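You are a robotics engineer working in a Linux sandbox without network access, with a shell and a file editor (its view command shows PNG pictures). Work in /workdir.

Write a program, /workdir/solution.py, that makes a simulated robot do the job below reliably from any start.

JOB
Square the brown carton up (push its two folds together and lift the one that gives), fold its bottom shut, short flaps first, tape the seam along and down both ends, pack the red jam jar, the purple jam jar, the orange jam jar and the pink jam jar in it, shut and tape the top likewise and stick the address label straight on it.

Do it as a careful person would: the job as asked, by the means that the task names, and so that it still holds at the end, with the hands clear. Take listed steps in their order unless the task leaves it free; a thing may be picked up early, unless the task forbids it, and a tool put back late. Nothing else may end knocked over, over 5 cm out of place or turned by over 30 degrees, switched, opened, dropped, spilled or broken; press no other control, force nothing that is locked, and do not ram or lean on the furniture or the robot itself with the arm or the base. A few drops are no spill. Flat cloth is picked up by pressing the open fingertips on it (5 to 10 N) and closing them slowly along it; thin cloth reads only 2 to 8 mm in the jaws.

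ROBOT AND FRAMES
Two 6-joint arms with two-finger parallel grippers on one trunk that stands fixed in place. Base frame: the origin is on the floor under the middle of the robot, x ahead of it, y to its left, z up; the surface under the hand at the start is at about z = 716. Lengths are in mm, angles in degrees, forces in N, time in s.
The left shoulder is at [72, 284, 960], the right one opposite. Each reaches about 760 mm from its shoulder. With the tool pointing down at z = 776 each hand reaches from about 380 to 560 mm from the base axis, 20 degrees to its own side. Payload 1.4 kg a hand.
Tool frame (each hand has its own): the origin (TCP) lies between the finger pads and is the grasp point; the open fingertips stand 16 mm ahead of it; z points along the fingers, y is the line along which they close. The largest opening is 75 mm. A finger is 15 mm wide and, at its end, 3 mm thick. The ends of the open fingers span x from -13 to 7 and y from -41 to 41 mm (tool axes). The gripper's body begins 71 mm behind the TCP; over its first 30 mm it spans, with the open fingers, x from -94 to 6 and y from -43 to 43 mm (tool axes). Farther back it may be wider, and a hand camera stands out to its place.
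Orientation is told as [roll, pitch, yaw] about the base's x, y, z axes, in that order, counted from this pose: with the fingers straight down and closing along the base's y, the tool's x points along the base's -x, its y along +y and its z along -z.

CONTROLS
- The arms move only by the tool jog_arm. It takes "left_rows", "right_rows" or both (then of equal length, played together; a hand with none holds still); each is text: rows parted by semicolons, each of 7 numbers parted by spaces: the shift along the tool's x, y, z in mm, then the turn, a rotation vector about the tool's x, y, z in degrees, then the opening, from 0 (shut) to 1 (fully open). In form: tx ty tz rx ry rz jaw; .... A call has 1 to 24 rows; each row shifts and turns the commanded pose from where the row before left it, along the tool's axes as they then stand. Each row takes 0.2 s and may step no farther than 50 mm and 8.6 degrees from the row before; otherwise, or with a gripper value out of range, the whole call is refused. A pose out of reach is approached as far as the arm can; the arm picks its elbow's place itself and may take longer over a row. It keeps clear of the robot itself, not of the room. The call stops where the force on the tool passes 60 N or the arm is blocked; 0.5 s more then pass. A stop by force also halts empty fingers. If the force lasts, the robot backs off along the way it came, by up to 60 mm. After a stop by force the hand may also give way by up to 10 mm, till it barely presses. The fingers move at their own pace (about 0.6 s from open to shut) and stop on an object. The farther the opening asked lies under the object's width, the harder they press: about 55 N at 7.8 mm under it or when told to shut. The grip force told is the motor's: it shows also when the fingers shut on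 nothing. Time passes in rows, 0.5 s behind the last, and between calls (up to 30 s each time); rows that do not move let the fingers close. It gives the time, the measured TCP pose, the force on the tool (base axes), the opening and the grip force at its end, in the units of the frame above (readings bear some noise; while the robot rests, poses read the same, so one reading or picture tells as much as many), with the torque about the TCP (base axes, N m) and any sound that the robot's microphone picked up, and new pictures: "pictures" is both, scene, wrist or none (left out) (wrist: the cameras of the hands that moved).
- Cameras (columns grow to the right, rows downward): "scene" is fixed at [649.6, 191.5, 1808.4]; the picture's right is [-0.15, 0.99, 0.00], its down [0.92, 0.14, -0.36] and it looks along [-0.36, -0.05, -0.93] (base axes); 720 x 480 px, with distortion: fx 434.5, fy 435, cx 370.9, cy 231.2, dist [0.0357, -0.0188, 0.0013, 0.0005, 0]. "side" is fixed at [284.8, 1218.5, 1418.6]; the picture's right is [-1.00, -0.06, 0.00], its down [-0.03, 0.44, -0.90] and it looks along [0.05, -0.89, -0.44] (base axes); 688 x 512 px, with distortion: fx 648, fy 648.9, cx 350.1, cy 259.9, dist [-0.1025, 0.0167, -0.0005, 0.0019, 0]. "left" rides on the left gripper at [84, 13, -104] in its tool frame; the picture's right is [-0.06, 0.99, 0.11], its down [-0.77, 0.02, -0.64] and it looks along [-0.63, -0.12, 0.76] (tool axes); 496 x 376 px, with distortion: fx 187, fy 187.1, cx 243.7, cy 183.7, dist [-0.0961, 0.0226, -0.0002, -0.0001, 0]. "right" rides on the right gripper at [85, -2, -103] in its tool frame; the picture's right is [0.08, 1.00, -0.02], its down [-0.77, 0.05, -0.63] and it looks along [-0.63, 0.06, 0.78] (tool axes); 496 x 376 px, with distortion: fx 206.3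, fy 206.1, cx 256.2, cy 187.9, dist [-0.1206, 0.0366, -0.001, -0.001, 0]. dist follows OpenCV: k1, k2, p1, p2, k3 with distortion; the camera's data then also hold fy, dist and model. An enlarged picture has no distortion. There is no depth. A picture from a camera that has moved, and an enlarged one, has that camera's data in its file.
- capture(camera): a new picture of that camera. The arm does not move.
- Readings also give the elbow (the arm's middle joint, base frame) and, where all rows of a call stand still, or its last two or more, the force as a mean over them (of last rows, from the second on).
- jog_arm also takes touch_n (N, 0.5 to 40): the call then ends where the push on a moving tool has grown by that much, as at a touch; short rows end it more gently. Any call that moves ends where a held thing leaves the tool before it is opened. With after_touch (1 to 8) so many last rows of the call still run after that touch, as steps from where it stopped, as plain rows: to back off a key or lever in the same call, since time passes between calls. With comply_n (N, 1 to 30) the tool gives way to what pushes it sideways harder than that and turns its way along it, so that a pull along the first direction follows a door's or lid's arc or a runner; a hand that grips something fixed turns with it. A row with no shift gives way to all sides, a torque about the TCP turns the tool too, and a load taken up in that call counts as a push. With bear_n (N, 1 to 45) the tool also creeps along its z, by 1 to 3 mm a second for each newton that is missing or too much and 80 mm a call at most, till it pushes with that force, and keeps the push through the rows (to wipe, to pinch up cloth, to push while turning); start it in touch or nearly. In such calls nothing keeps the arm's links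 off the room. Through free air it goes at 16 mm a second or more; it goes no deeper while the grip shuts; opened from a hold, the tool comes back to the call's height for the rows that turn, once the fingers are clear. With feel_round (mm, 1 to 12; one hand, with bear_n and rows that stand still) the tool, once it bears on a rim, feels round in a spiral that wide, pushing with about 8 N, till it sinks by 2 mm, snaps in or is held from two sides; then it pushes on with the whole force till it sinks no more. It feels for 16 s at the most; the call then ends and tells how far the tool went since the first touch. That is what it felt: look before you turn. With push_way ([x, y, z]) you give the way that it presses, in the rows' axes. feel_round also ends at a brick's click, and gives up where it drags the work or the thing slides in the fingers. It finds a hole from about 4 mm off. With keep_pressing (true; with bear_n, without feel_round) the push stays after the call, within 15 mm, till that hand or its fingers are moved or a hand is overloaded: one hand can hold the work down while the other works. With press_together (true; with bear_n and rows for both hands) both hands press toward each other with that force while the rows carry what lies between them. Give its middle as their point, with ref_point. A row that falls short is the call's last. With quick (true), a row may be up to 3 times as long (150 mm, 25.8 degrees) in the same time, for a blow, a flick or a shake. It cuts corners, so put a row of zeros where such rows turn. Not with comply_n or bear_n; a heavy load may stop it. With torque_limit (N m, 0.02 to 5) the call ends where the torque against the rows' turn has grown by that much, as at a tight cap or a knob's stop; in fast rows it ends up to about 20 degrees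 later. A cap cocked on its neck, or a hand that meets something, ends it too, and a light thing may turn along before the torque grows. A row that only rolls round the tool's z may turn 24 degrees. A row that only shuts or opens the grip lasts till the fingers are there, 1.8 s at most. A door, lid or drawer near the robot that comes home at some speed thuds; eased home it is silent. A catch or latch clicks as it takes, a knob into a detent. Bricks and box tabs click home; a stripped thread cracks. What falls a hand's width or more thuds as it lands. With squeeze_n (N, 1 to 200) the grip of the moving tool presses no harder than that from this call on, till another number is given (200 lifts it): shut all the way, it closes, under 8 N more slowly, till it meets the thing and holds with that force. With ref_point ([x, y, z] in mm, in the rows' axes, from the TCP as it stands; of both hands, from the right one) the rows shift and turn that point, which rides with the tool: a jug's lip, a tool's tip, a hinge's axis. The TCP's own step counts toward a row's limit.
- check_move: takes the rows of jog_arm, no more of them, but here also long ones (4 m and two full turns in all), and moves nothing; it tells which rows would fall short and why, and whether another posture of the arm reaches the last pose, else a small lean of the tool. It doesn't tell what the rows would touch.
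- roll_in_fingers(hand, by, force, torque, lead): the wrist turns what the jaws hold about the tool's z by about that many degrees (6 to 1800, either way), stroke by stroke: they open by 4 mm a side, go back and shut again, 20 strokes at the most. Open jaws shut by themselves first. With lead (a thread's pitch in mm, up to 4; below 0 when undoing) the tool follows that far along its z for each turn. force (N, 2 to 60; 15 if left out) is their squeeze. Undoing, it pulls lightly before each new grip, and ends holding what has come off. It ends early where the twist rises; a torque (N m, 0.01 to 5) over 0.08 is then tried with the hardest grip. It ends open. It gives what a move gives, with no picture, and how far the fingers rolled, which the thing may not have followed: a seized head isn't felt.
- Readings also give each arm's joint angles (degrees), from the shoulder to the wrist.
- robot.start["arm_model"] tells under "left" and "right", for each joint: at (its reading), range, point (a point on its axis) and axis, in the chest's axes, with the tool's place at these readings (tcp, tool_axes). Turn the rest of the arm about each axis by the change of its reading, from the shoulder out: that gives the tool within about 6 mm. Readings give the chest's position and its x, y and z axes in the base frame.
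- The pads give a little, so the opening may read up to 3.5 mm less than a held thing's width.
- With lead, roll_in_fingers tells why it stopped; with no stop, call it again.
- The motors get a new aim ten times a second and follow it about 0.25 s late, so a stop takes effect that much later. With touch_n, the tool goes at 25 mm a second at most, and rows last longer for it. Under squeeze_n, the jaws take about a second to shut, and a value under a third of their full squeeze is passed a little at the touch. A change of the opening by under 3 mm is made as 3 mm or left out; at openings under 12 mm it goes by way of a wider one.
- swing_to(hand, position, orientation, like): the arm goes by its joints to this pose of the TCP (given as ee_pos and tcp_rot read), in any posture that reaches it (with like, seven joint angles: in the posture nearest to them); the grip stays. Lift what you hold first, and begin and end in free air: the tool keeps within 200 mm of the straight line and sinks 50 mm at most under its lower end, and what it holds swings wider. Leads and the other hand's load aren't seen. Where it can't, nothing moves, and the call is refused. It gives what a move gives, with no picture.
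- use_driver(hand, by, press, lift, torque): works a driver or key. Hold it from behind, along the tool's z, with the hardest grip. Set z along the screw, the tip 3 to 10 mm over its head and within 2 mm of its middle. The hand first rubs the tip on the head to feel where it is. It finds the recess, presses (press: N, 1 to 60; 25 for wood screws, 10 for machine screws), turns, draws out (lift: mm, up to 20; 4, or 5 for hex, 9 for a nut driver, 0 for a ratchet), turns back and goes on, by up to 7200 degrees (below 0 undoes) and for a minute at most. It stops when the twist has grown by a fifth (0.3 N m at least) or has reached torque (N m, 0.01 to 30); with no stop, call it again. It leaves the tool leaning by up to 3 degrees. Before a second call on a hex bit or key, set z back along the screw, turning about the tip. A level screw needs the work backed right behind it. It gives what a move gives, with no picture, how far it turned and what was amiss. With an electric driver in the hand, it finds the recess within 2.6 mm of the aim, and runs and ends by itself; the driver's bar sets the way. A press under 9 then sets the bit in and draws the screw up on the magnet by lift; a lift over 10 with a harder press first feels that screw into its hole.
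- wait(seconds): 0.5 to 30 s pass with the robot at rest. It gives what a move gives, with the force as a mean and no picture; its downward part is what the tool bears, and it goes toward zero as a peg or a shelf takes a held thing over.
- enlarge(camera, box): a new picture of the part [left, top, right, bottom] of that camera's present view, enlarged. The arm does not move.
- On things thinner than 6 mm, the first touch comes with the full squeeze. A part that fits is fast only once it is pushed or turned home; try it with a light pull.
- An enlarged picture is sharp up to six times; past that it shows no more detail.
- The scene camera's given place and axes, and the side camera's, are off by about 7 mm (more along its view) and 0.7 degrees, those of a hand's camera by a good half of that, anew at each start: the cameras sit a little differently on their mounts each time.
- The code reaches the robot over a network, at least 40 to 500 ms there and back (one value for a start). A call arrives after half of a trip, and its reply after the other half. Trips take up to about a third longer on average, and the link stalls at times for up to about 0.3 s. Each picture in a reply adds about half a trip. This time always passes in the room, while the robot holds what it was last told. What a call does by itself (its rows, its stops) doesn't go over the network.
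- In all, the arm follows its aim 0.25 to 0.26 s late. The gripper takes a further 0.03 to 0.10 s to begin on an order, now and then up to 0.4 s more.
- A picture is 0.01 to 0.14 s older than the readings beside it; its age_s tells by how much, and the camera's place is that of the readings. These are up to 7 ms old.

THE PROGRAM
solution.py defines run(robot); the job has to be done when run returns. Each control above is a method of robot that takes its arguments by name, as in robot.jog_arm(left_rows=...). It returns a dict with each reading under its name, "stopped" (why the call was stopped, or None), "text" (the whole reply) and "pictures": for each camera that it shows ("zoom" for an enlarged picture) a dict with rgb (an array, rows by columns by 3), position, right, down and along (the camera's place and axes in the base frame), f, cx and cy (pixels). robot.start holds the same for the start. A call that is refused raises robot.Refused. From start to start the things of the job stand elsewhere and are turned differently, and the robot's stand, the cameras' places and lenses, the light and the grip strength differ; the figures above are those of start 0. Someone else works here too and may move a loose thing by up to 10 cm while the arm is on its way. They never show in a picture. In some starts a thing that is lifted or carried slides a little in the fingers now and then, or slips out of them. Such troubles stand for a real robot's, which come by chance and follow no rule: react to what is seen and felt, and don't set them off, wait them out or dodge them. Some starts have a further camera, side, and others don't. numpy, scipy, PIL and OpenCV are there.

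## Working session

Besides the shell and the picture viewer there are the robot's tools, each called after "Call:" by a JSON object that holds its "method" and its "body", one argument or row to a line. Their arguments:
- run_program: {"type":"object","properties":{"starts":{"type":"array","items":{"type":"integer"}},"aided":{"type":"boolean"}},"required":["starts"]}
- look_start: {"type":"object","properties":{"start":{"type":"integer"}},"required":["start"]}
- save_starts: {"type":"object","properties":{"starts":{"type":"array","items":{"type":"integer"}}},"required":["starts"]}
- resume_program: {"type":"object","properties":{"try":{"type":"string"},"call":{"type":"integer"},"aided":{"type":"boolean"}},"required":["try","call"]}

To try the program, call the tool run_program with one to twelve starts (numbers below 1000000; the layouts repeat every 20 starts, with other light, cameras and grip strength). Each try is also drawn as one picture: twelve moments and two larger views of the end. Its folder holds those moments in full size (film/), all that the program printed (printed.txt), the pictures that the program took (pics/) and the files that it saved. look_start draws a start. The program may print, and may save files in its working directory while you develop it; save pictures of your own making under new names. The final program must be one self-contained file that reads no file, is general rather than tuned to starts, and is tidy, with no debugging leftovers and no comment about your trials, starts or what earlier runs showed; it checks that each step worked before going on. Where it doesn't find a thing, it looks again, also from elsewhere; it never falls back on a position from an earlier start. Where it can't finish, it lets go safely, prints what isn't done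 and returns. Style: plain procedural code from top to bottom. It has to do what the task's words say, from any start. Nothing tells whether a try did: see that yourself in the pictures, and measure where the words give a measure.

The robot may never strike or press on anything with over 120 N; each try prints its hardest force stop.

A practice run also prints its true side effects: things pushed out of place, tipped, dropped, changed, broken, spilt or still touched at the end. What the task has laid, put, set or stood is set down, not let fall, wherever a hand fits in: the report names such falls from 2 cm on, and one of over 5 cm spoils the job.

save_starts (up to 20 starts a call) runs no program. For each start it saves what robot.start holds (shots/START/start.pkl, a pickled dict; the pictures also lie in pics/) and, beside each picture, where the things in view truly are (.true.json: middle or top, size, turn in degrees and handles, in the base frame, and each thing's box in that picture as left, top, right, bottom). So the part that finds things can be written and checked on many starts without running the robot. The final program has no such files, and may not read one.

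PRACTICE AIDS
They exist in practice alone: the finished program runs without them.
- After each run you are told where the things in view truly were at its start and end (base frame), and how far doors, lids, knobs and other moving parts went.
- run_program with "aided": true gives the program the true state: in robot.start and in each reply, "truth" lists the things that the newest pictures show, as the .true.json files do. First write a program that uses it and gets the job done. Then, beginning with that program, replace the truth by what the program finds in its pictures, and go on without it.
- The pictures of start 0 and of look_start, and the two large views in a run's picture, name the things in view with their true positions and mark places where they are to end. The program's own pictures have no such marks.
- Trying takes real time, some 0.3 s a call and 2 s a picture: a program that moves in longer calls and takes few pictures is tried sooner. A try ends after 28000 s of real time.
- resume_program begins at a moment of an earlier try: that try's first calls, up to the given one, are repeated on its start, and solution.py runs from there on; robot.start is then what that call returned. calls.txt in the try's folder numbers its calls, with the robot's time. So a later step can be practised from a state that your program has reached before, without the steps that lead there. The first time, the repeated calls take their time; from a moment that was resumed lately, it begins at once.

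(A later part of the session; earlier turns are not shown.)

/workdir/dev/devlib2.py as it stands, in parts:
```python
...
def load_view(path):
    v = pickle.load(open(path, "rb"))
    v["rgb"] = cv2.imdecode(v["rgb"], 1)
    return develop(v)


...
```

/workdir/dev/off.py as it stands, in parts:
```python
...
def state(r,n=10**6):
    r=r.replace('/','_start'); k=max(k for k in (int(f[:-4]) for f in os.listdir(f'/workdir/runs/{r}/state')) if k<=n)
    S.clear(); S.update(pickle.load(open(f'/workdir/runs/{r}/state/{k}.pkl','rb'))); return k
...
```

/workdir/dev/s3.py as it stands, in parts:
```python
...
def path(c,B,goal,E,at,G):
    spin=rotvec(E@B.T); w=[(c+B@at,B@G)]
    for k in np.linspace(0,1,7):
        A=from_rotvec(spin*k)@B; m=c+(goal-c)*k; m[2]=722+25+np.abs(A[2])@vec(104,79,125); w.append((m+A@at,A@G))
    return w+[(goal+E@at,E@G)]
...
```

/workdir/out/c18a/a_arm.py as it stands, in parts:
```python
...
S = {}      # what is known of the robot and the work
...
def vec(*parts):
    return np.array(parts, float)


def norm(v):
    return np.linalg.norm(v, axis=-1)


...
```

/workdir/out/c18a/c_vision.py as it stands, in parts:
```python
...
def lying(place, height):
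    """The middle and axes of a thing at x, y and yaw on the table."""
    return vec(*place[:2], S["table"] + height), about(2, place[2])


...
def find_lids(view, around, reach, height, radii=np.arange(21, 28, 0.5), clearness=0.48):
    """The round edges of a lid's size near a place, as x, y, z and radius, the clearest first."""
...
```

```bash
cd /workdir && cat src/d_survey.py src/k_job.py; cat /tmp/e4.py
```

```text
# ---------------------------------------------------------------- getting to know the arms

def survey_postures(robot, hand, points, steepness, distance, count):
    """Postures far apart from each other, on the hand's own side, from which its camera sees some points."""
    view, side = look(robot, hand), 1 if hand == "left" else -1
    q = np.random.default_rng(1).uniform((-60, -15, 40, -78, 25, -112), (60, 85, 165, 78, 155, 112), (30000, 6))
    spheres = balls(hand, q)
    q = q[(room(spheres, hand).min(axis=0) > 40) & ((side * spheres[..., 1] - spheres[..., 3]).min(axis=1) > 45)]
    p, R = forward(hand, view["arms"][hand][0])
    eye, A = R.T @ (view["eye"] - p), R.T @ view["axes"]
    sights = []
    for p, R, spheres in zip(*forward(hand, q), balls(hand, q)):
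        trial = dict(view, eye=p + R @ eye, axes=R @ A, balls=spheres[:16])
        away = trial["eye"] - points.mean(axis=0)
        steep = unit(away)[2]
        sights.append(in_sight(trial, points).mean() - 3 * abs(steep - np.clip(steep, *steepness)) - max(0, norm(away) - distance) / 300)
    q = q[np.array(sights) >= min(0.78, np.sort(sights)[-60])]
    scaled, chosen = q / vec(25, 25, 30, 40, 35, 70), [0]
    for _ in range(count):
        chosen.append(norm(scaled[:, None] - scaled[chosen]).min(axis=1).argmax())
    return sorted(q[chosen[1:]], key=lambda one: one[5])


def sighting(view):
    """The flat carton's pose in a camera's own axes, with the weights that its six numbers deserve, or None."""
    doubt = np.r_[30, 30, 30, 5, 5, 5, np.zeros(9)]
    numbers, cover, share = fit([develop(view)], brown, upper_face, S["carton"], doubt, (60, 30, 15, 8, 4, 4))
    log("sight", view["n"], view["camera"], fm((numbers - S["carton"])[:6], 1), fm(np.sqrt(np.diag(cover)), 1), "%.2f" % share)  #DEV
    if share < 0.6:
        return None
    A, arm = carton_axes(numbers), np.radians(numbers[PLACE] - view["eye"])
    spin, wobble = np.eye(6), np.eye(6)
    spin[3:, 3:], wobble[:3, 3:] = A[:, [2, 0, 1]], np.cross(arm, np.eye(3))
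    cover = 2 * spin @ cover @ spin.T + wobble * vec(0.7, 0.7, 0.7, 0.15, 0.15, 0.15) ** 2 @ wobble.T * (view["camera"] in HANDS)
    return view, (numbers[PLACE] - view["eye"]) @ view["axes"], view["axes"].T @ A, np.linalg.inv(np.linalg.cholesky(cover))


def calibrate(views):
    """Finds the arms' and the cameras' errors that make all pictures agree on the flat carton. Gives the pictures that do."""
    sightings = [found for found in map(sighting, views) if found]
    # For each arm: the joints' offsets, the base's shift and tilt, the camera's shift and turn. Then the scene camera's, and the hand cameras' scale.
    usual = np.r_[np.tile(np.r_[0, 0.25, 0.3, np.zeros(7), -0.7, np.zeros(6)], 2), np.zeros(6), 1.008]
    spread = np.r_[np.tile(np.repeat([0.5, 2.2, 20, 0.3, 3, 0.25], [3, 3, 3, 2, 3, 3]), 2), 4, 4, 10, 0.45, 0.45, 0.45, 0.01]

    def misses(x):
        parts = [(x[4:] - usual) / spread]
        S["carton"][:4], S["mount"]["scene"] = x[:4], x[38:44]
        for hand, arm in zip(HANDS, x[4:38].reshape(2, -1)):
            S["offsets"][hand], S["mount"][hand] = arm[:6], arm[11:]
            S["base"][hand] = BASE[hand] + arm[6:9], from_rotvec(vec(*arm[9:11], 0))
            ahead = BASE[hand] + vec(280, 0, -100)
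            parts.append((forward(hand, joints(hand, *rectified(hand, ahead, DOWN_POSE)) + arm[:6])[0] - ahead - 3 * UP) / 4)
        for view, place, A, weights in sightings:
            eye, C = camera_pose(view)
            parts.append(weights @ np.r_[eye + C @ place * x[44] ** (view["camera"] in HANDS) - x[:3], rotvec(C @ A @ about(2, -x[3]))])
        return np.concatenate(parts)

    solved = least_squares(misses, np.r_[S["carton"][:4], usual], loss="soft_l1", f_scale=2.0, ftol=1e-4, x_scale=np.r_[5, 5, 5, 1, spread])
    left_over = norm(misses(solved.x)[len(usual) + 6:].reshape(-1, 6))
    S["table"] = S["carton"][2] - CARD / 2
    log("calib", fm(S["carton"][:4], 1), fm(left_over), "scale %.3f" % solved.x[44], *[fm(a, 1) for a in solved.x[4:38].reshape(2, -1)])  #DEV
    return [view for (view, *_), miss in zip(sightings, left_over) if miss < 8]


def overview(robot, hands=HANDS):
    """A picture of the whole table, with the arms out of the way."""
    swing(robot, **{hand: aside(hand) for hand in hands})
    S["scene"] = look(robot, "scene")
    return S["scene"]


def watching(hand, point, aside=0.0):
    """A waypoint from which a hand's camera, held high and some degrees to the side, looks toward a place."""
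    way = about(2, aside) @ unit((point - BASE[hand]) * (1, 1, 0))
    place = vec(*(BASE[hand] + 270 * way)[:2], S["table"] + 290)
    return tip(hand, place, lean(way, 22, about(2, -1.5 * aside) @ -way))


def other_views(robot, hand):
    """Pictures from above and from a hand's camera, with that hand in one place after the other."""
    yield overview(robot, [hand])
    for y in (150, 450, 900):
        swing(robot, **{hand: watching(hand, vec(450, y if hand == "left" else -y, 0))})
        yield from (look(robot, camera) for camera in (hand, "scene"))


def search(robot, name, finder, hand, view=None):
    """What a finder gives from the picture at hand, or else from other views."""
    for view in itertools.chain([view or look(robot, "scene")], other_views(robot, hand)):
        found = finder(robot, view)
        if found is not None:
            return found
    raise Trouble("the %s was not found" % name)


def get_to_know_arms(robot):
    """Looks at the flat carton from many postures, which shows the arms' and cameras' errors and the table's height."""
    S["things"] = {"low things": [(vec(500, 0, 700), np.eye(3), vec(500, 900, 130))], "placard": [(vec(900, 0, 700), np.eye(3), vec(320, 900, 320))],
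                   "bench": [(vec(300, -900, 700), np.eye(3), vec(600, 440, 200))]}
    grip(robot, 0.0, 0.0)
    for _ in range(3):
        S["carton"] = search(robot, "carton", lambda _, view: find_flat_carton(view), "left", overview(robot))
        middle = S["carton"][PLACE] + 75 * carton_axes(S["carton"])[:, 0]
        views = [look(robot, "scene", middle, 260)]
        angles = np.arange(0, 360, 15)
        rim = np.column_stack([np.clip(250 * cos(angles), -180, 180), np.clip(180 * sin(angles), -130, 130), 0 * angles])
        for pair in zip(*[survey_postures(robot, hand, middle + rim @ carton_axes(S["carton"]).T, (0.55, 1), 480, 12) for hand in HANDS]):
            swing(robot, *[(*forward(hand, q), 0.0) for hand, q in zip(HANDS, pair)])
            S["reading"] = robot.wait(seconds=0.5)
            views += [look(robot, hand) for hand in HANDS]
        calibrate(views)
        good = calibrate(views)
        tints = {camera: [view["tint"] for view in good if view["camera"] == camera] for camera in S["mount"]}
        if tints["scene"] and min(len(tints[hand]) for hand in HANDS) >= 8:
            S["tint"] = {camera: np.median(seen, axis=0) for camera, seen in tints.items()}
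            return
    raise Trouble("the pictures of the carton do not agree")


def floor_under(point):
    return TRAY_FLOOR * (box_gap(vec(*point[:2], S["table"] + 8, 0)[None], *tray_boxes(S["tray"])[0]) < 0)


def find_jars(robot, view, count):
    """The lids of up to so many jars that stand about the tray or else beside the carton; their size tells their height."""
    def lowered(lid):
        scale = (view["eye"][2] - S["table"] - floor_under(lid) - JAR_SHAPE * np.mean(lids, axis=0)[3]) / (view["eye"][2] - lid[2])
        return vec(*view["eye"], 0) * (1 - scale) + lid * scale

    lids = []
    for around in (lying(S["tray"], 40)[0], carton_frame()[0]):
        if len(lids) < count:
            seen = find_lids(look(robot, "scene", around, 210) if view["camera"] == "scene" else view, around, 210, 72)
            more = [lid for lid in seen if box_gap(lid[None], *carton_frame(), HALF_BULK) > -35 and all(norm(lid - known) > 40 for known in lids)]
            lids = (lids + more)[:count]
    return list(map(lowered, lids))


def jar_boxes(lids):
    return [(lid[:3] - UP * 37, about(2, yaw), vec(27, 12, 37)) for lid in lids for yaw in (0, 45, 90, 135)]


def see_jars(robot, view, count):
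    def all_of_them(robot, view):
        lids = find_jars(robot, view, count)
        return lids if len(lids) == count else None

    S["tray"] = search(robot, "tray", find_tray, "right", view)
    lids = search(robot, "set of jars", all_of_them, "right", view)
    S["things"].update(tray=tray_boxes(S["tray"]), jars=jar_boxes(lids))
    return lids


def take_stock(robot):
    """Finds all things on the table."""
    view = overview(robot)
    S["on table"] = find_table(view)
    S["gun"] = search(robot, "tape gun", find_gun, "left", view)
    S["label"] = search(robot, "label", find_label, "left", view)
    see_jars(robot, view, 4)
    S["things"] = {"gun": gun_boxes(S["gun"]), "feeder": feeder_boxes(S["label"]), "tray": S["things"]["tray"], "jars": S["things"]["jars"]}
    known = covered(view, joined(carton_slabs(S["carton"]), *[slab(*box) for boxes in S["things"].values() for box in boxes]), 10)
    S["things"].update(placard=find_placard(view, known), cloth=find_cloth(view), bench=find_bench())


# ---------------------------------------------------------------- the job

def look_round(robot):
    """Finds all things, and chooses where the carton is to stand and the gun to lie in the meantime."""
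    get_to_know_arms(robot)
    take_stock(robot)
    note_carton(S["carton"])
    S["spot"], most = work_spot()
    log("spot", fm(S["spot"]), round(most))  #DEV
    S["park"], most = gun_park()
    log("park", fm(S["park"]), round(most))  #DEV
    S["gun's home"] = S["gun"]


def ready_gun(robot):
    """Lays the gun out of the work's way, and so that it can be taken for taping."""
    take_gun(robot, False)
    lay_gun(robot, False, S["park"])


def shut_and_tape(robot):
    tried = S["failures"] > 0
    if tried:
        see_flaps(robot)
    set_right(robot)
    if (tried or flap([LEFT, RIGHT]).max() > 4) and flap([FAR, NEAR]).min() < 8 and flap([LEFT, RIGHT]).min() > -20:
        spread_long_flaps(robot)
    fold_flaps(robot)
    tape_seam(robot)
    if not is_shut(robot):
        raise Trouble("the flaps are not shut")


def ready_carton(robot):
    set_right(robot)
    open_wide(robot)


def return_gun(robot):
    home = S["gun's home"]
    take_gun(robot, False)
    lay_gun(robot, False, home + min(short_of_room(home), 35) * X)
    see_gun(robot)
    log("gun back", fm(S["gun"] - home))  #DEV
    if norm((S["gun"] - home)[:2]) > 45 or abs(wrap(S["gun"][2] - home[2])) > 20:
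        raise Trouble("the tape gun is not back in its place")


def clear_hand(robot, hand):
    """Eases the hands off what they press on. Then one of them puts back what it carries and draws away."""
    move(robot, *[(*pose(one), None) for one in HANDS], or_less=True)
    if S["load"][hand][1].any() and opening(hand) < 8:
        let_loose(hand)
    if hand in S["taken"]:
        work(robot, ROOM, [hold(hand, fingertip(hand) + 60 * UP, pose(hand)[1])], or_less=True)
        reach(robot, ROOM, shifted(S["taken"][hand], 40 * UP), step=22)
        work(robot, ROOM, S["taken"][hand], step=8, or_less=True)
        let_loose(hand)
    free = [hold(hand, fingertip(hand), pose(hand)[1], min(opening(hand) / 75 + 0.25, 1.0))]
    work(robot, ROOM, free, free, free, *[shifted(free, from_beam(hand) + rise * UP, 30) for rise in (40, 100)], or_less=True)


def let_go(robot):
    for hand in sorted(HANDS, key=lambda hand: hand in S["taken"]):
        for _ in range(2):
            try:
                clear_hand(robot, hand)
                break
            except (Trouble, robot.Refused) as trouble:
                print("The %s hand could not be cleared: %s." % (hand, trouble))


STEPS = [("find the things", look_round),
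         ("lay the tape gun ready", ready_gun),
         ("square the carton up", square_up),
         ("stand the carton up", stand_up),
         ("shut and tape the bottom", shut_and_tape),
         ("turn the carton over", turn_over),
         ("set the carton ready", ready_carton),
         *[("pack the %s jam jar" % colour, lambda robot, colour=colour: pack_jar(robot, colour)) for colour in JAMS],
         ("shut and tape the top", shut_and_tape),
         ("put the tape gun back", return_gun),
         ("lay the label on", lay_label),
         ("press the label down", press_label)]


def run(robot):
    robot = begin(robot)  #DEV
    wake(robot)
    for k, (name, step) in enumerate(STEPS):
        log("=====", k, name, round(time.time() - DEV["t0"]))  #DEV
        for failures in range(5):
            S["failures"] = failures
            try:
                step(robot)
                break
            except (Trouble, robot.Refused) as trouble:
                print("Could not %s: %s." % (name, trouble))
                log("TROUBLE", trouble, where(trouble))  #DEV
                let_go(robot)
        else:
            return print("Not done: %s." % ", ".join(name for name, _ in STEPS[k:]))
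    print("The carton is packed, taped and labelled.")
    log("===== ALL DONE", round(time.time() - DEV["t0"]))  #DEV
import sys; sys.path.insert(0,'/tmp')
from e3 import *
import off
off.tell_lid=lambda *a:None
off.log=lambda *a: print(*a,end=' ')
for r,n in C+[('103/17',81),('103/19',81)]:
    state(r,n); f='/workdir/runs/%s/views/%%03d_scene.pkl'%r.replace('/','_start'); v=load_view(f%n); w=load_view(f%(n-1))
    T=[t for t in w['truth'] if t['name']=='jam jar']
    off.look=lambda *a: v
    lids=find_jars(None,v,4 if r!='092/74' else 1)
    S['things'].update(jars=jar_boxes(lids))
    print(r,n,len(lids),sum(t['tilt']<30 for t in T),end=' ')
    for vv in (w,v):
        p=find_fallen_jar(vv)
        if p is not None:
            t=min(T,key=lambda t:norm(p[:2]-t['centre'][:2])); print('t%d'%t['tilt'],fm(p[:2]-t['centre'][:2]),'y%d/%d'%(p[2],t['yaw']),end=' | ')
    print()
```

```bash
cd /workdir && cat src/c_vision.py; cat /tmp/e3.py; cat dev/off.py
```

```text
# ---------------------------------------------------------------- pictures

def look(robot, camera, around=None, reach=250.0):
    """A picture with all that is needed to measure in it; the scene camera can enlarge the part around a point."""
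    if around is None:
        picture = robot.capture(camera=camera)["pictures"][camera]
    else:
        whole = S["scene"]
        pixels = project(whole, around + reach * np.vstack([np.eye(3), -np.eye(3)]) @ whole["axes"].T)
        box = np.clip([pixels.min(axis=0), pixels.max(axis=0)], 0, whole["rgb"].shape[1::-1])
        picture = robot.enlarge(camera=camera, box=[int(edge) for edge in box.ravel()])["pictures"]["zoom"]
    view = {"camera": camera, "rgb": picture["rgb"], "middle": vec(picture["cx"], picture["cy"]),
            "focal": vec(picture["f"], picture.get("fy", picture["f"])), "dist": vec(*picture.get("dist", np.zeros(5))),
            "told": (vec(*picture["position"]), np.column_stack([picture[key] for key in ("right", "down", "along")])),
            "arms": {hand: (motor_angles(hand), opening(hand) / 75) for hand in HANDS}}
    keep_view(view)  #DEV
    return develop(view)


def camera_pose(view):
    """Where a camera truly was, by what is known of the joints' and the mounts' errors."""
    camera, (eye, A) = view["camera"], view["told"]
    eye, A = eye + A @ S["mount"][camera][:3], A @ from_rotvec(S["mount"][camera][3:])
    if camera in HANDS:
        q = view["arms"][camera][0]
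        (told, true), (T, R) = forward(camera, np.array([q, q + misread(camera, q)]))
        eye, A = rectified(camera, eye, A)
        eye, A = true + R @ T.T @ (eye - told), R @ T.T @ A
    return eye, A


def develop(view):
    """Adds the camera's true pose, the arms, and the colours as they differ from the table's."""
    view["eye"], view["axes"] = camera_pose(view)
    spheres = np.vstack([balls(hand, q + misread(hand, q), jaw) for hand, (q, jaw) in view["arms"].items()])
    view["balls"] = spheres[norm(spheres[:, :3] - view["eye"]) > spheres[:, 3] + 30]
    light = np.log(cv2.GaussianBlur(view["rgb"].astype(np.float32), (0, 0), 0.8) + 4)
    hues = np.dstack([light[..., 0] - light[..., 1], light[..., 1] - light[..., 2], light.mean(axis=2)])
    view["tint"] = S["tint"].get(view["camera"], vec(-0.07, 0.2, 4.6))
    seen = sample(hues, project(view, table_grid(np.arange(280, 620, 8), np.arange(-400, 500, 8))))
    seen = seen[np.abs(seen - view["tint"]) @ vec(1, 0.3, 0.1) < (0.1 if view["camera"] in S["tint"] else 0.3)]
    if len(seen) > 300:
        cool = seen[:, 0] - seen[:, 1] / 3
        view["tint"] = np.median(seen[np.abs(cool - np.percentile(cool, 25)) < 0.04], axis=0)
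    view["hues"] = hues - view["tint"]
    return view


def table_grid(xs, ys, height=0.0):
    return np.stack(np.meshgrid(xs, ys, [S["table"] + height], indexing="ij"), axis=-1)[:, :, 0]


def project(view, points):
    """The pixels of points; not a number for those behind the camera or far to its side."""
    d = (points - view["eye"]) @ view["axes"]
    depth = np.where(d[..., 2] > 0.38 * norm(d), d[..., 2], np.nan)
    x, y, (k1, k2, p1, p2, k3) = d[..., 0] / depth, d[..., 1] / depth, view["dist"]
    r = x * x + y * y
    g = 1 + r * (k1 + r * (k2 + r * k3))
    bent = np.stack([x * g + 2 * p1 * x * y + p2 * (r + 2 * x * x), y * g + p1 * (r + 2 * y * y) + 2 * p2 * x * y], axis=-1)
    return view["middle"] + view["focal"] * bent


def sample(image, pixels):
    """An image's values at a grid of pixels; not a number outside it."""
    pixels = np.nan_to_num(pixels, nan=-9).astype(np.float32)
    return cv2.remap(image.astype(np.float32, copy=False), pixels[..., 0], pixels[..., 1], cv2.INTER_LINEAR, borderValue=(np.nan,) * 3)


def hidden(view, points, spare=3.0):
    """Which points an arm hides."""
    rays, middles = points - view["eye"], view["balls"][:, :3] - view["eye"]
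    along = unit(rays) @ middles.T
    nearest = np.clip(along, 0, norm(rays)[..., None])
    return (norm(middles) ** 2 - 2 * along * nearest + nearest ** 2 < (view["balls"][:, 3] + spare) ** 2).any(axis=-1)


def in_sight(view, points):
    pixels = project(view, points)
    return ((pixels > 4) & (pixels < vec(*view["rgb"].shape[1::-1]) - 5)).all(axis=-1) & ~hidden(view, points)


# Each colour test is above zero for its colour.

def brown(hues):
    return np.minimum(hues[..., 0] / 0.35, (hues[..., 0] + hues[..., 1]) / 0.58) - 0.5


def card(hues):
    return np.minimum(brown(hues), 0.65 - hues[..., 1])


def green(hues):
    return np.minimum(0.085 - np.abs(hues[..., 0] - hues[..., 1] / 3), 0.3 - np.abs(hues[..., 1])) * 6


def red(hues):
    return np.minimum(hues[..., 0] - 0.55, hues[..., 0] - hues[..., 1] - 0.48)


def yellow(hues):
    return hues[..., 1] - 0.6


def white(hues):
    return np.minimum(hues[..., 2] - 0.22, 0.3 - np.abs(hues[..., 0] + hues[..., 1]))


# ---------------------------------------------------------------- finding things

CELL = 4.0
MAP_X, MAP_Y = np.arange(60, 900, CELL), np.arange(-720, 760, CELL)


def from_above(view, colour, height=0.0):
    """A map of the table as if all in view lay at one height: 1 for the colour, -1 for others, 0 where it isn't seen."""
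    points = table_grid(MAP_X, MAP_Y, height)
    return (np.nan_to_num(np.clip(8 * colour(sample(view["hues"], project(view, points))), -1, 1)) * ~hidden(view, points)).astype(np.float32)


def stamp(shape, yaw, reach):
    """A shape, given as a function of its own x and y, drawn on the map's cells."""
    x, y = np.mgrid[-reach:reach + 1:CELL, -reach:reach + 1:CELL]
    return shape(x * cos(yaw) + y * sin(yaw), y * cos(yaw) - x * sin(yaw)).astype(np.float32)


def oblong(x, y, length, width):
    return 1.0 * ((np.abs(x) < length / 2) & (np.abs(y) < width / 2))


def best_match(seen, shape, yaws, reach):
    """How well a shape of signed weights fits a map at best (1 is perfect), and its x, y and yaw there."""
    found = []
    for yaw in yaws:
        weights = stamp(shape, yaw, reach)
        _, score, _, (j, i) = cv2.minMaxLoc(cv2.filter2D(seen, -1, weights / np.abs(weights).sum(), borderType=cv2.BORDER_CONSTANT))
        found.append((score, MAP_X[i], MAP_Y[j], yaw))
    score, *place = max(found)
    return score, vec(*place)


def pierced(view, points, slabs):
    """Which rays from the camera through the points meet a slab."""
    middles, A, halves = slabs
    start = np.einsum("sj,sjk->sk", view["eye"] - middles, A)
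    way = np.einsum("nj,sjk->nsk", points - view["eye"], A) + 1e-9
    one, two = (-halves - start) / way, (halves - start) / way
    return (np.maximum(np.minimum(one, two).max(axis=2), 0) < np.maximum(one, two).min(axis=2)).any(axis=1)


def covered(view, slabs, spare=4.0):
    """A map of where slabs hide the table."""
    points = table_grid(MAP_X, MAP_Y)
    return pierced(view, points.reshape(-1, 3), (*slabs[:2], slabs[2] + spare)).reshape(points.shape[:2])


def on_slabs(slabs, which, local):
    return slabs[0][which] + np.einsum("njk,nk->nj", slabs[1][which], local)


def outline_marks(view, colour, slabs, reach):
    """Points on the slabs' outline, each with the nearest edge of the image across it: slab, place on it, normal, pixel."""
    rim = [(k, *(side * np.eye(3)[1 - run]), *np.eye(3)[run], t)
           for k, half in enumerate(slabs[2]) for run in (0, 1) for side in (1, -1)
           for t in np.linspace(-half[run], half[run], 3 + int(half[run] / 4.5))[1:-1]]
    rim = np.array(rim)
    which, out, run = rim[:, 0].astype(int), rim[:, 1:4], rim[:, 4:7]
    local = out * slabs[2][which] + run * rim[:, 7:]
    across = unit(np.cross(np.einsum("nj,njk->nk", on_slabs(slabs, which, local) - view["eye"], slabs[1][which]), run))
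    across *= np.sign((across * out).sum(axis=1))[:, None]
    local[:, 2] = np.sign(across[:, 2]) * slabs[2][which, 2]
    points, beside = on_slabs(slabs, which, local), on_slabs(slabs, which, local + across / 4)
    keep = in_sight(view, points) & ~pierced(view, beside, slabs) & ~pierced(view, on_slabs(slabs, which, local + 5 * across), slabs)
    which, local, run, points, beside = which[keep], local[keep], run[keep], points[keep], beside[keep]
    if not keep.any():
        return which, local, np.zeros((0, 2)), np.zeros((0, 2))
    pixels = project(view, points)
    normal = unit(project(view, on_slabs(slabs, which, local + run)) - pixels)[:, ::-1] * (1, -1)
    normal *= 4 * ((project(view, beside) - pixels) * normal).sum(axis=1)[:, None]
    steps = np.linspace(-reach, reach, 41)
    values = colour(sample(view["hues"], pixels[:, None] + steps[:, None] * normal[:, None]))
    before, after = values[:, :-1], values[:, 1:]
    edges = np.where((before > 0) & (after <= 0), steps[:-1] + before / (before - after + 1e-9) * reach / 20, np.inf)
    edge = edges[np.arange(len(edges)), np.abs(edges).argmin(axis=1)]
    pixels += np.where(np.isfinite(edge), edge, np.nan)[:, None] * normal
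    steps = np.linspace(-4, 4, 17)
    for _ in range(2):
        hues = sample(view["hues"], pixels[:, None] + steps[:, None] * unit(normal)[:, None])
        fall = np.maximum(-np.diff(np.clip(colour(hues) + 0.5, 0, 1.3) * np.exp(hues[..., 2])), 1e-4) ** 3
        pixels += (fall @ (steps[1:] - 0.25) / fall.sum(axis=1))[:, None] * unit(normal)
    return which, local, normal, pixels


def misfit(view, slabs, marks):
    """How many millimetres each mark lies outside its edge."""
    which, local, normal, pixels = marks
    return ((project(view, on_slabs(slabs, which, local)) - pixels) * normal).sum(axis=1) / (normal ** 2).sum(axis=1)


def fit(views, colour, model, guess, doubt, reaches):
    """Fits the numbers of a model of slabs to the outline of a colour. Gives them, their covariance and the share of the outline found."""
    numbers, free = guess.astype(float), np.flatnonzero(doubt)
    for reach in reaches:
        marks = [outline_marks(view, colour, model(numbers), reach) for view in views]

        def misses(trial):
            slabs = model(trial)
            return np.concatenate([misfit(view, slabs, found) for view, found in zip(views, marks)])

        miss = misses(numbers)
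        slopes = np.column_stack([misses(numbers + 0.1 * np.eye(len(guess))[k]) - miss for k in free]) / 0.1
        seen = np.isfinite(slopes).all(axis=1)
        miss, slopes, change = miss[seen], slopes[seen], np.zeros(len(free))
        for width in (reach, reach / 2, reach / 3, reach / 4, reach / 4):
            weighted = slopes.T / (1 + ((miss + slopes @ change) / width) ** 2) ** 2 / (2 + reach)
            cover = np.linalg.inv(weighted @ slopes + np.diag(1 / doubt[free] ** 2))
            change = -cover @ (weighted @ miss + (numbers - guess)[free] / doubt[free] ** 2)
        numbers[free] += change
    draw_fit(views, model(numbers), marks)  #DEV
    return numbers, cover, (np.abs(miss + slopes @ change) < 2.5).sum() / max(len(seen), 12)


# ---------------------------------------------------------------- the carton

# The carton's numbers: the middle of its front wall, its turn (yaw, tip, roll), the angle between its walls,
# and the angles of the bottom flaps and the top flaps on the front, right, back and left wall.
PLACE, YAW, TIP, ROLL, SKEW, BOTTOM, TOP = slice(0, 3), 3, 4, 5, 6, slice(7, 11), slice(11, 15)
CARD = 3.5
HALF_LONG, HALF_SHORT, HALF_HIGH, FLAP = 101.75, 76.75, 48.2, 76.2


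def carton_axes(numbers):
    return about(2, numbers[YAW]) @ about(0, numbers[TIP]) @ about(1, numbers[ROLL])


def carton_slabs(numbers):
    """The four walls and eight flaps as middles, axes and half sizes."""
    skew = numbers[SKEW]
    rise, long, short = vec(cos(skew), 0, sin(skew)), 100 + sin(skew) * CARD / 2, 75 + sin(skew) * CARD / 2
    layer = UP * CARD * max(cos(skew), 0) ** 2
    middles = np.array([0 * X, long * X + short * rise, 2 * short * rise + layer, short * rise - long * X + layer])
    A = about(1, -vec(0, skew, 180, 180 + skew))
    widths, hinges = vec(100, 75, 100, 75), HALF_HIGH - vec(0, 3.8, 0, 3.8)
    slabs = [(middles, A, np.column_stack([widths, hinges, np.full(4, CARD / 2)]))]
    for end, angles in ((-1, numbers[BOTTOM]), (1, numbers[TOP])):
        F = A @ about(0, end * angles)
        slabs.append((middles + end * (hinges[:, None] * Y + FLAP / 2 * F[..., 1]), F,
                      np.column_stack([widths - 3, np.full(4, FLAP / 2), np.full(4, CARD / 2)])))
    middles, A, halves = map(np.concatenate, zip(*slabs))
    return numbers[PLACE] + middles @ carton_axes(numbers).T, carton_axes(numbers) @ A, halves


def upper_face(numbers):
    """The upper face of the flat carton, as slabs without thickness."""
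    middles, A, halves = (part[[2, 3, 6, 7, 10, 11]] for part in carton_slabs(numbers))
    return middles + UP * CARD / 2, A, halves * (1, 1, 0.01)


def find_flat_carton(view):
    """The numbers of the flat carton in a picture of the whole table, or None."""
    score, (x, y, yaw) = best_match(from_above(view, card), lambda x, y: 3 * oblong(x, y, 350, 249) - 2 * oblong(x, y, 382, 281),
                                    np.arange(-150, -30, 3), 240)
    if score < 0.5:
        return None
    guess = np.r_[x - 75 * cos(yaw), y - 75 * sin(yaw), S["table"] + CARD / 2, yaw, 0, 0, 2, np.zeros(8)]
    return fit([view], brown, upper_face, guess, np.r_[20, 20, 0, 5, np.zeros(11)], (16, 10))[0]


# ---------------------------------------------------------------- the other things

# In the tape gun's own axes: x from the handle to the nose, z up as it lies, counted from the middle of the tape's width.
GUN_HEIGHT, HUB, HANDLE, ROLLER = 25.0, vec(37, 11, 0), vec(-91, -17, 0), vec(142, -48, 0)
GUN_BALLS = np.array([(x, -17, 0, 17) for x in range(-145, -20, 24)] + [(37 + 27 * cos(k), 11 + 27 * sin(k), 2, 30) for k in range(0, 360, 45)]
                     + [(-25, -20, -8, 20), (70, -42, -8, 20), (105, -25, 0, 24), (128, -52, 0, 25), (138, -42, 0, 22)], float)
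FEEDER_HEIGHT, TRAY_FLOOR = 75.0, 5.5
JAR_SHAPE = 2.84       # a jar's height over its lid's radius


def joined(*parts):
    return tuple(map(np.concatenate, zip(*parts)))


def slab(middle, A, half):
    return middle[None], A[None], vec(*half)[None]


def disc(middle, radius, A=np.eye(3)):
    return np.tile(middle, (8, 1)), A @ about(2, np.arange(0, 180, 22.5)), np.tile(vec(radius, radius / 5, 0.1), (8, 1))


def lying(place, height):
    """The middle and axes of a thing at x, y and yaw on the table."""
    return vec(*place[:2], S["table"] + height), about(2, place[2])


def gun_red(middle, A):
    return joined(slab(middle + A @ HANDLE, A, (66, 11.5, 10)), disc(middle + A @ (HUB + 25 * UP), 36.5, A))


def gun_boxes(place):
    middle, A = lying(place, GUN_HEIGHT)
    return [(middle + A @ at, A, half) for at, half in ((HANDLE, vec(68, 14, 16)), (HUB, vec(52, 52, 33)), (vec(115, -40, 0), vec(40, 32, 28)))]


def find_gun(robot, view):
    def shape(x, y):
        off = np.hypot(x - HUB[0], y - HUB[1])
        return 1.5 * (off < 36) - 0.5 * (off < 52) + 2 * oblong(x + 91, y + 17, 130, 24) - 0.5 * oblong(x + 91, y + 17, 150, 56)

    score, place = best_match(from_above(view, red, 38), shape, np.arange(-180, 180, 5), 172)
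    if score > 0.55:
        near = look(robot, "scene", lying(place, 30)[0], 190) if view["camera"] == "scene" else view
        place, cover, share = fit([near], red, lambda x: gun_red(*lying(x, GUN_HEIGHT)), place, vec(10, 10, 5), (10, 5, 3))
        log("gun", fm(place, 1), "%.2f %.2f %.2f" % (score, share, cover[2, 2]))  #DEV
        return place if share > 0.6 and cover[2, 2] < 1 else None


def find_label(robot, view, height=FEEDER_HEIGHT, around=None):
    """The label's place at a height; once it has been seen, it is sought only around where it should be."""
    seen, around = from_above(view, white, height), S.get("label") if around is None else around
    if around is not None:
        seen[norm(table_grid(MAP_X, MAP_Y)[..., :2] - around[:2]) > 185] = -1
    score, place = best_match(seen, lambda x, y: 1.7 * oblong(x, y, 114, 76) - 0.7 * oblong(x, y, 146, 112), np.arange(-85, 95, 5), 96)
    if score > 0.55:
        near = look(robot, "scene", lying(place, height)[0], 120) if view["camera"] == "scene" else view
        place, _, share = fit([near], white, lambda x: slab(*lying(x, height), (57, 38, 0.1)), place, vec(10, 10, 5), (8, 4, 3))
        log("label", fm(place, 1), "%.2f %.2f" % (score, share))  #DEV
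        return place if share > 0.72 else None


def feeder_boxes(place):
    middle, A = lying(place, FEEDER_HEIGHT)
    return [(middle + A @ vec(26, 0, -38), A, vec(60, 61, 38)), (middle, A, vec(57, 38, 1))]


def tray_boxes(place):
    return [(*lying(place, 8), vec(place[3], place[3], 16) / 2)]


def find_tray(_, view):
    seen = -from_above(view, green, 10) * (S["on table"] > 0)
    seen[covered(view, carton_slabs(S["carton"])) | (MAP_Y > 100)] = -1
    found = []
    for size in range(172, 220, 8):
        score, place = best_match(seen, lambda x, y: 4 * oblong(x, y, size, size) - 3 * oblong(x, y, size + 28, size + 28), np.arange(-45, 45, 3), 168)
        found.append((score, *place, size - 8))
    log("tray", fm(max(found), 2))  #DEV
    return vec(*max(found)[1:]) if max(found)[0] > 0.5 else None


def find_lids(view, around, reach, height, radii=np.arange(21, 28, 0.5), clearness=0.48):
    """The round edges of a lid's size near a place, as x, y, z and radius, the clearest first."""
    steps, (x, y), found = np.arange(-reach, reach + 1.0), np.mgrid[-30:31, -30:31], []
    points = table_grid(around[0] + steps, around[1] + steps, height)
    light = cv2.GaussianBlur(np.log(sample(view["rgb"], project(view, points)) + 10), (0, 0), 0.6)
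    edges = np.nan_to_num(((np.gradient(light, axis=0) + 1j * np.gradient(light, axis=1)) ** 2).sum(axis=2))
    edges /= np.abs(edges) + 0.01
    for radius in radii:
        ring = np.exp(-(np.hypot(x, y) - radius) ** 2 + 2j * np.arctan2(y, x))
        score = (cv2.filter2D(edges.real, -1, ring.real) + cv2.filter2D(edges.imag, -1, ring.imag)) / np.abs(ring).sum()
        peaks = (score > clearness) & (score == cv2.dilate(score, np.ones((9, 9))))
        found += [(value, *point, radius) for value, point in zip(score[peaks], points[peaks])]
    lids = []
    for value, *lid in sorted(found, reverse=True):
        if all(norm(known[:2] - lid[:2]) > 40 for known in lids):
            tell_lid(view, value, lid)  #DEV
            lids.append(vec(*lid))
    return lids


def largest_patch(mask):
    """The corners, in x and y, of the hull round a map's largest patch."""
    patch = max(cv2.findContours(mask.astype(np.uint8), cv2.RETR_EXTERNAL, cv2.CHAIN_APPROX_SIMPLE)[0], key=cv2.contourArea, default=None)
    if patch is None or cv2.contourArea(patch) * CELL ** 2 < 12000:
        return np.zeros((0, 2))
    return cv2.approxPolyDP(cv2.convexHull(patch), 2, True)[:, 0, ::-1] * CELL + (MAP_X[0], MAP_Y[0])


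def find_placard(view, known):
    """A box that holds the placard, leaning back from the line of its foot."""
    pale = from_above(view, lambda hues: np.minimum(hues[..., 0] - hues[..., 1] / 3 - 0.05, -yellow(hues))) > 0
    pale &= ~known & (S["on table"] > 8) & (MAP_X > 500)[:, None]
    corners = largest_patch(cv2.morphologyEx(cv2.medianBlur(pale.astype(np.uint8), 7), cv2.MORPH_OPEN, np.ones((7, 7))))
    sides = [(one, two) for one, two in zip(corners, np.roll(corners, 1, axis=0)) if abs(one[1] - two[1]) > 180]
    if not sides:
        return [(vec(800, 0, S["table"]), np.eye(3), vec(200, 600, 280))]
    one, two = sorted(min(sides, key=lambda side: side[0][0] + side[1][0]), key=lambda corner: corner[1])
    A = about(2, atan(*(two - one)[::-1]) - 90) @ about(1, 15)
    return [(vec(*(one + two) / 2, S["table"]) + A @ vec(60, 0, 150), A, vec(60, norm(two - one) / 2 + 15, 150))]


def find_cloth(view):
    corners = largest_patch((from_above(view, yellow) > 0) & (S["on table"] > 0) & (MAP_X > 500)[:, None])
    if len(corners) < 3:
        return []
    middle, size, yaw = cv2.minAreaRect(corners.astype(np.float32))
    return [(*lying((*middle, yaw), 8), vec(*size, 16) / 2)]


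def find_bench():
    """A box for the higher furniture that begins at the table's right end."""
    top = table_grid(MAP_X, MAP_Y)[S["on table"] > 0]
    right, left = (top[np.abs(top[:, 1] - y) < CELL, 0].min() for y in (-250, 350))
    A = about(2, atan(right - left, 600))
    return [(A @ vec(400, (top @ A)[:, 1].min() - 295, S["table"]), A, vec(700, 300, 175))]


def distance_inside(mask):
    inner, outer = (cv2.distanceTransform(part.astype(np.uint8), cv2.DIST_L2, 5) for part in (mask, ~mask))
    return (inner - outer) * CELL


def on_map(chart, points):
    i, j = (np.clip(np.rint((points[..., k] - axis[0]) / CELL).astype(int), 0, len(axis) - 1) for k, axis in enumerate((MAP_X, MAP_Y)))
    return chart[i, j]


def find_table(view):
    """A map of how far each place lies inside the table's edge."""
    bare = cv2.medianBlur(from_above(view, green), 3) > 0
    count, labels, sizes, _ = cv2.connectedComponentsWithStats(cv2.morphologyEx(bare.astype(np.uint8), cv2.MORPH_OPEN, np.ones((3, 3))))
    middle = np.unique(labels[(MAP_X > 300) & (MAP_X < 650)][:, np.abs(MAP_Y) < 380])
    bare = np.isin(labels, [k for k in middle if k and sizes[k, cv2.CC_STAT_AREA] > 300])
    hull = cv2.fillConvexPoly(np.zeros(bare.shape, np.uint8), cv2.convexHull(np.argwhere(bare)[:, ::-1].astype(np.int32)), 1)
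    return distance_inside(hull > 0)
import sys; sys.path.insert(0,'/workdir/dev')
from off import *
C=[('103/%d'%s,n) for s,ns in {0:(81,101,120),10:(81,101,120,140),11:(81,101,140),17:(120,),19:(140,),2:(81,121),4:(81,101,140),7:(81,101,140)}.items() for n in ns]+[('092/74',433)]
if __name__=='__main__':
  ims=[]
  for r,n in C[:20]:
    state(r,n); v=load_view('/workdir/runs/%s/views/%03d_scene.pkl'%(r.replace('/','_start'),n))
    steps=np.arange(-80,81,4)
    P=table_grid(S['tray'][0]+steps,S['tray'][1]+steps)
    h=sample(v['hues'],project(v,P)).reshape(-1,3)
    dens=(norm(h[:,None,:2]-h[None,::5,:2])<0.08).sum(axis=1); tray=h[dens.argmax()]
    print(r,n,fm(tray,2),fm(np.nanmedian(h,axis=0),2))
    H=v['hues']
    t=np.clip(H[...,:2]@tray[:2]/(tray[:2]@tray[:2]),0,1.25)
    foreign=np.minimum(norm((H-tray)[...,:2]),norm(H[...,:2]))
    gold=H[...,1]-H[...,0]
    im=np.dstack([np.clip(foreign/0.5,0,1),np.clip((gold-0.1)/0.6,0,1),(foreign>0.25)*0.6])*255
    ims.append(cv2.resize(im.astype(np.uint8),(390,260)))
  cv2.imwrite('/workdir/out/a.png',np.vstack([np.hstack(ims[k:k+5]) for k in range(0,20,5)])[...,::-1])
import glob,sys,os
for _f in sorted(glob.glob('/workdir/src/[a-y]_*.py'))+['/workdir/dev/devlib2.py']: exec(compile(open(_f).read(),_f,'exec'))
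os.makedirs('/tmp/w',exist_ok=True); os.chdir('/tmp/w'); os.system('rm -rf /tmp/w/my /tmp/w/log.txt /tmp/w/moves.pkl')
def read_pose(h): return vec(*S['reading'][h+'_ee_pos']),Rotation.from_euler('xyz',S['reading'][h+'_tcp_rot'],degrees=True).as_matrix()@DOWN_POSE
def loads(f):
    with open(f,'rb') as fh:
        while True:
            try: yield pickle.load(fh)
            except EOFError: return
class Fake:
    Refused=Exception
    def __init__(s,n):
        s.start=pickle.load(open('/workdir/shots/%d/start.pkl'%n,'rb')); s.r=dict(s.start); S['reading']=s.r; s.p={h:read_pose(h) for h in HANDS}
    def capture(s,camera):
        pic=dict(s.start['pictures'][camera])
        if camera in HANDS:
            k=S['reading']; S['reading']=s.start; p0,R0=read_pose(camera); S['reading']=k; p,R=s.p[camera]; D=R@R0.T
            pic['position']=p+D@(pic['position']-p0)
            for k in ('right','down','along'): pic[k]=D@pic[k]
        return dict(s.r,pictures={camera:pic})
    def enlarge(s,camera,box): return dict(s.r,pictures={'zoom':s.start['pictures'][camera]})
    def swing_to(s,**k): return dict(s.r)
    def wait(s,seconds): s.r['clock']+=seconds; return dict(s.r)
    def jog_arm(s,**k):
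        for h in HANDS:
            if h+'_rows' not in k: continue
            rows=np.array([r.split() for r in k[h+'_rows'].split(';')],float); assert len(rows)<=24 and norm(rows[:,:3]).max()<=50 and norm(rows[:,3:6]).max()<=8.6,rows
            p,R=s.p[h]
            for r in rows: p,R=p+R@r[:3],R@from_rotvec(r[3:6])
            s.p[h]=p,R; s.r[h+'_ee_pos']=list(p); s.r[h+'_tcp_rot']=list(Rotation.from_matrix(R@DOWN_POSE).as_euler('xyz',degrees=True)); s.r[h+'_finger_gap']=75*r[6]
        s.r['clock']+=len(rows)*.2+.8; s.r['text']='clock'
        return dict(s.r)
def state(r,n=10**6):
    r=r.replace('/','_start'); k=max(k for k in (int(f[:-4]) for f in os.listdir(f'/workdir/runs/{r}/state')) if k<=n)
    S.clear(); S.update(pickle.load(open(f'/workdir/runs/{r}/state/{k}.pkl','rb'))); return k
def pair(a,b):
    g=norm(a[:,None,:3]-b[None,:,:3])-a[:,None,3]-b[None,:,3]; return '%.0f%s'%(g.min(),fm(np.unravel_index(g.argmin(),g.shape)))
def onto(a,slabs):
    g=np.array([box_gap(a[:,None],*s) for s in zip(*slabs)]); return ' '.join('s%d:%.0f(b%d)'%(k,x.min(),x.argmin()) for k,x in enumerate(g) if x.min()<15)
```

```bash
cd /workdir && time python3 /tmp/e4.py
```

```text
103/0 81 4 3 fallen 0.32 (240,-356,90) 0 fallen 0.40 (244,-352,75) 0 
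103/0 101 3 2 fallen 0.67 (344,-376,150) 0 fallen 0.69 (256,-324,60) 84 t81 (2,14) y74/-7 | 
103/0 120 2 1 fallen 0.69 (256,-320,0) 63 t81 (2,18) y53/-7 | fallen 0.68 (320,-424,60) 30 t90 (4,20) y2/157 | 
103/10 81 3 3 fallen 0.73 (368,-88,0) 18 t102 (3,-7) y171/-7 | fallen 0.75 (372,-84,0) 18 t102 (7,-3) y176/-7 | 
103/10 101 2 2 fallen 0.75 (412,-176,150) 48 t90 (0,-4) y145/-118 | fallen 0.78 (408,-176,150) 37 t90 (-4,-4) y135/-118 | 
103/10 120 1 1 fallen 0.75 (408,-176,150) 52 t90 (-4,-4) y144/-118 | fallen 0.79 (408,-176,150) 44 t90 (-4,-4) y139/-118 | 
103/10 140 1 0 fallen 0.76 (408,-176,150) 52 t90 (-4,-4) y144/-118 | fallen 0.79 (408,-176,150) 41 t90 (-4,-4) y142/-118 | 
103/11 81 4 3 fallen 0.47 (356,-504,60) 0 fallen 0.45 (356,-500,60) 0 
103/11 101 2 2 fallen 0.70 (400,-516,30) 6 fallen 0.77 (400,-516,30) 13 t90 (5,4) y-140/-57 | 
103/11 140 1 1 fallen 0.79 (584,-388,75) 31 t90 (-4,-5) y72/-21 | fallen 0.80 (348,-492,60) 28 t90 (0,-5) y65/149 | 
103/17 120 3 3 fallen 0.68 (416,-356,15) 22 t82 (-7,16) y95/17 | fallen 0.71 (424,-364,105) 30 t82 (1,8) y115/17 | 
103/19 140 3 3 fallen 0.79 (392,-264,165) 33 t84 (7,2) y168/73 | fallen 0.76 (388,-264,165) 44 t84 (3,2) y169/73 | 
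103/2 81 3 3 fallen 0.70 (312,-148,105) 0 fallen 0.69 (304,-148,0) 0 
103/2 121 2 2 fallen 0.75 (436,-276,135) 33 t90 (10,-13) y123/36 | fallen 0.78 (436,-272,135) 48 t90 (10,-9) y125/36 | 
103/4 81 3 3 fallen 0.74 (660,4,75) 0 fallen 0.77 (144,-444,90) 0 
103/4 101 2 2 fallen 0.75 (660,4,75) 0 fallen 0.76 (144,-444,90) 0 
103/4 140 1 1 fallen 0.75 (660,4,75) 0 fallen 0.73 (276,-336,30) 33 t90 (-2,-3) y31/119 | 
103/7 81 3 3 fallen 0.68 (316,-480,120) 30 t90 (-1,-9) y119/-150 | fallen 0.72 (312,-468,120) 41 t90 (-5,3) y125/-150 | 
103/7 101 2 2 fallen 0.75 (384,-520,15) 16 t90 (1,-2) y-162/-83 | fallen 0.81 (384,-520,15) 24 t90 (1,-2) y-164/-83 | 
103/7 140 1 1 fallen 0.77 (396,-524,0) 27 t90 (1,-1) y179/-92 | fallen 0.87 (396,-524,0) 34 t90 (1,-1) y179/-92 | 
092/74 433 0 3 fallen 0.81 (408,-412,90) 30 t90 (1,-7) y100/-177 | fallen 0.82 (408,-408,90) 34 t90 (1,-3) y97/-177 | 
103/17 81 4 4 fallen 0.32 (504,512,15) 0 fallen 0.28 (408,-416,15) 0 
103/19 81 4 4 fallen 0.33 (488,692,0) 1 fallen 0.12 (484,-176,15) 0 
real	0m50.166s
user	0m32.762s
sys	0m14.213s
```

```bash
cd /workdir && cat > /tmp/e5.py <<'E'
import sys; sys.path.insert(0,'/tmp')
from e3 import *
import off
V=[]
off.tell_lid=lambda v,value,lid:V.append((value,lid))
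for r,n in C+[('103/17',81),('103/19',81)]:
    state(r,n); f='/workdir/runs/%s/views/%%03d_scene.pkl'%r.replace('/','_start'); v=load_view(f%n); w=load_view(f%(n-1))
    T=[t for t in w['truth'] if t['name']=='jam jar'] if w.get('truth') else []
    V.clear(); find_lids(v,lying(S['tray'],40)[0],210,72)
    out=[]
    for value,lid in V:
        t=min(T,key=lambda t:norm(vec(*lid[:2])-t['centre'][:2]))
        out.append('%.2f r%.1f t%d d%d'%(value,lid[3],t['tilt'],norm(vec(*lid[:2])-t['centre'][:2])))
    print(r,n,' | '.join(out))
E
python3 /tmp/e5.py; grep -h -A3 "def tell_lid" dev/devlib2.py; grep -h "lid " runs/099_*/log.txt runs/100_*/log.txt | grep scene | head -5
```

```text
103/0 81 0.92 r25.5 t0 d2 | 0.79 r25.5 t0 d2 | 0.63 r26.0 t0 d2 | 0.48 r26.5 t81 d46
103/0 101 0.93 r25.5 t0 d2 | 0.82 r25.5 t0 d2 | 0.51 r24.0 t90 d52
103/0 120 0.91 r25.5 t0 d2 | 0.55 r24.0 t81 d48
103/10 81 0.85 r24.0 t0 d1 | 0.79 r23.5 t0 d0 | 0.78 r24.0 t0 d0
103/10 101 0.87 r24.0 t0 d1 | 0.80 r24.0 t0 d0
103/10 120 0.86 r24.0 t0 d1
103/10 140 0.49 r26.5 t103 d36
103/11 81 0.76 r22.5 t0 d2 | 0.74 r22.5 t0 d2 | 0.74 r22.5 t0 d2 | 0.48 r24.5 t90 d41
103/11 101 0.78 r22.5 t0 d2 | 0.72 r22.5 t0 d2
103/11 140 0.70 r23.0 t0 d2
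103/17 120 0.80 r25.0 t0 d2 | 0.74 r26.0 t0 d1 | 0.72 r25.5 t0 d2
103/19 140 0.85 r23.5 t0 d3 | 0.81 r23.0 t0 d4 | 0.79 r23.0 t0 d3
103/2 81 0.88 r26.0 t0 d4 | 0.81 r26.5 t0 d4 | 0.74 r27.0 t0 d3
103/2 121 0.79 r26.0 t0 d5 | 0.77 r27.0 t0 d3
103/4 81 0.75 r25.0 t0 d1 | 0.69 r25.5 t0 d1 | 0.67 r26.0 t0 d1
103/4 101 0.69 r25.5 t0 d1 | 0.67 r25.5 t0 d2
103/4 140 0.70 r25.5 t0 d1
103/7 81 0.83 r24.5 t0 d1 | 0.79 r24.5 t0 d2 | 0.78 r24.5 t0 d2
103/7 101 0.79 r24.5 t0 d2 | 0.79 r24.5 t0 d2
103/7 140 0.74 r24.5 t0 d2
092/74 433 
103/17 81 0.80 r25.0 t0 d2 | 0.77 r25.0 t0 d1 | 0.73 r26.0 t0 d1 | 0.70 r25.5 t0 d3
103/19 81 0.84 r23.5 t0 d4 | 0.84 r23.0 t0 d3 | 0.81 r23.0 t0 d5 | 0.80 r23.0 t0 d3
def tell_lid(view, value, lid):
    T = [(norm(vec(*t["centre"][:2]) - lid[:2]), k, t) for k, t in enumerate(t for t in view["truth"] if t["name"] == "jam jar")]
    e = min(T, key=lambda x: x[0]) if T else None
    log("lid " if view["camera"] == "scene" else "LID", "%.2f" % value, fm(lid, 1), *(("#%d" % e[1], "ERR", fm(vec(*lid[:3]) - (*e[2]["centre"][:2], e[2]["foot_top_z"][1]))) if e else ()))
```

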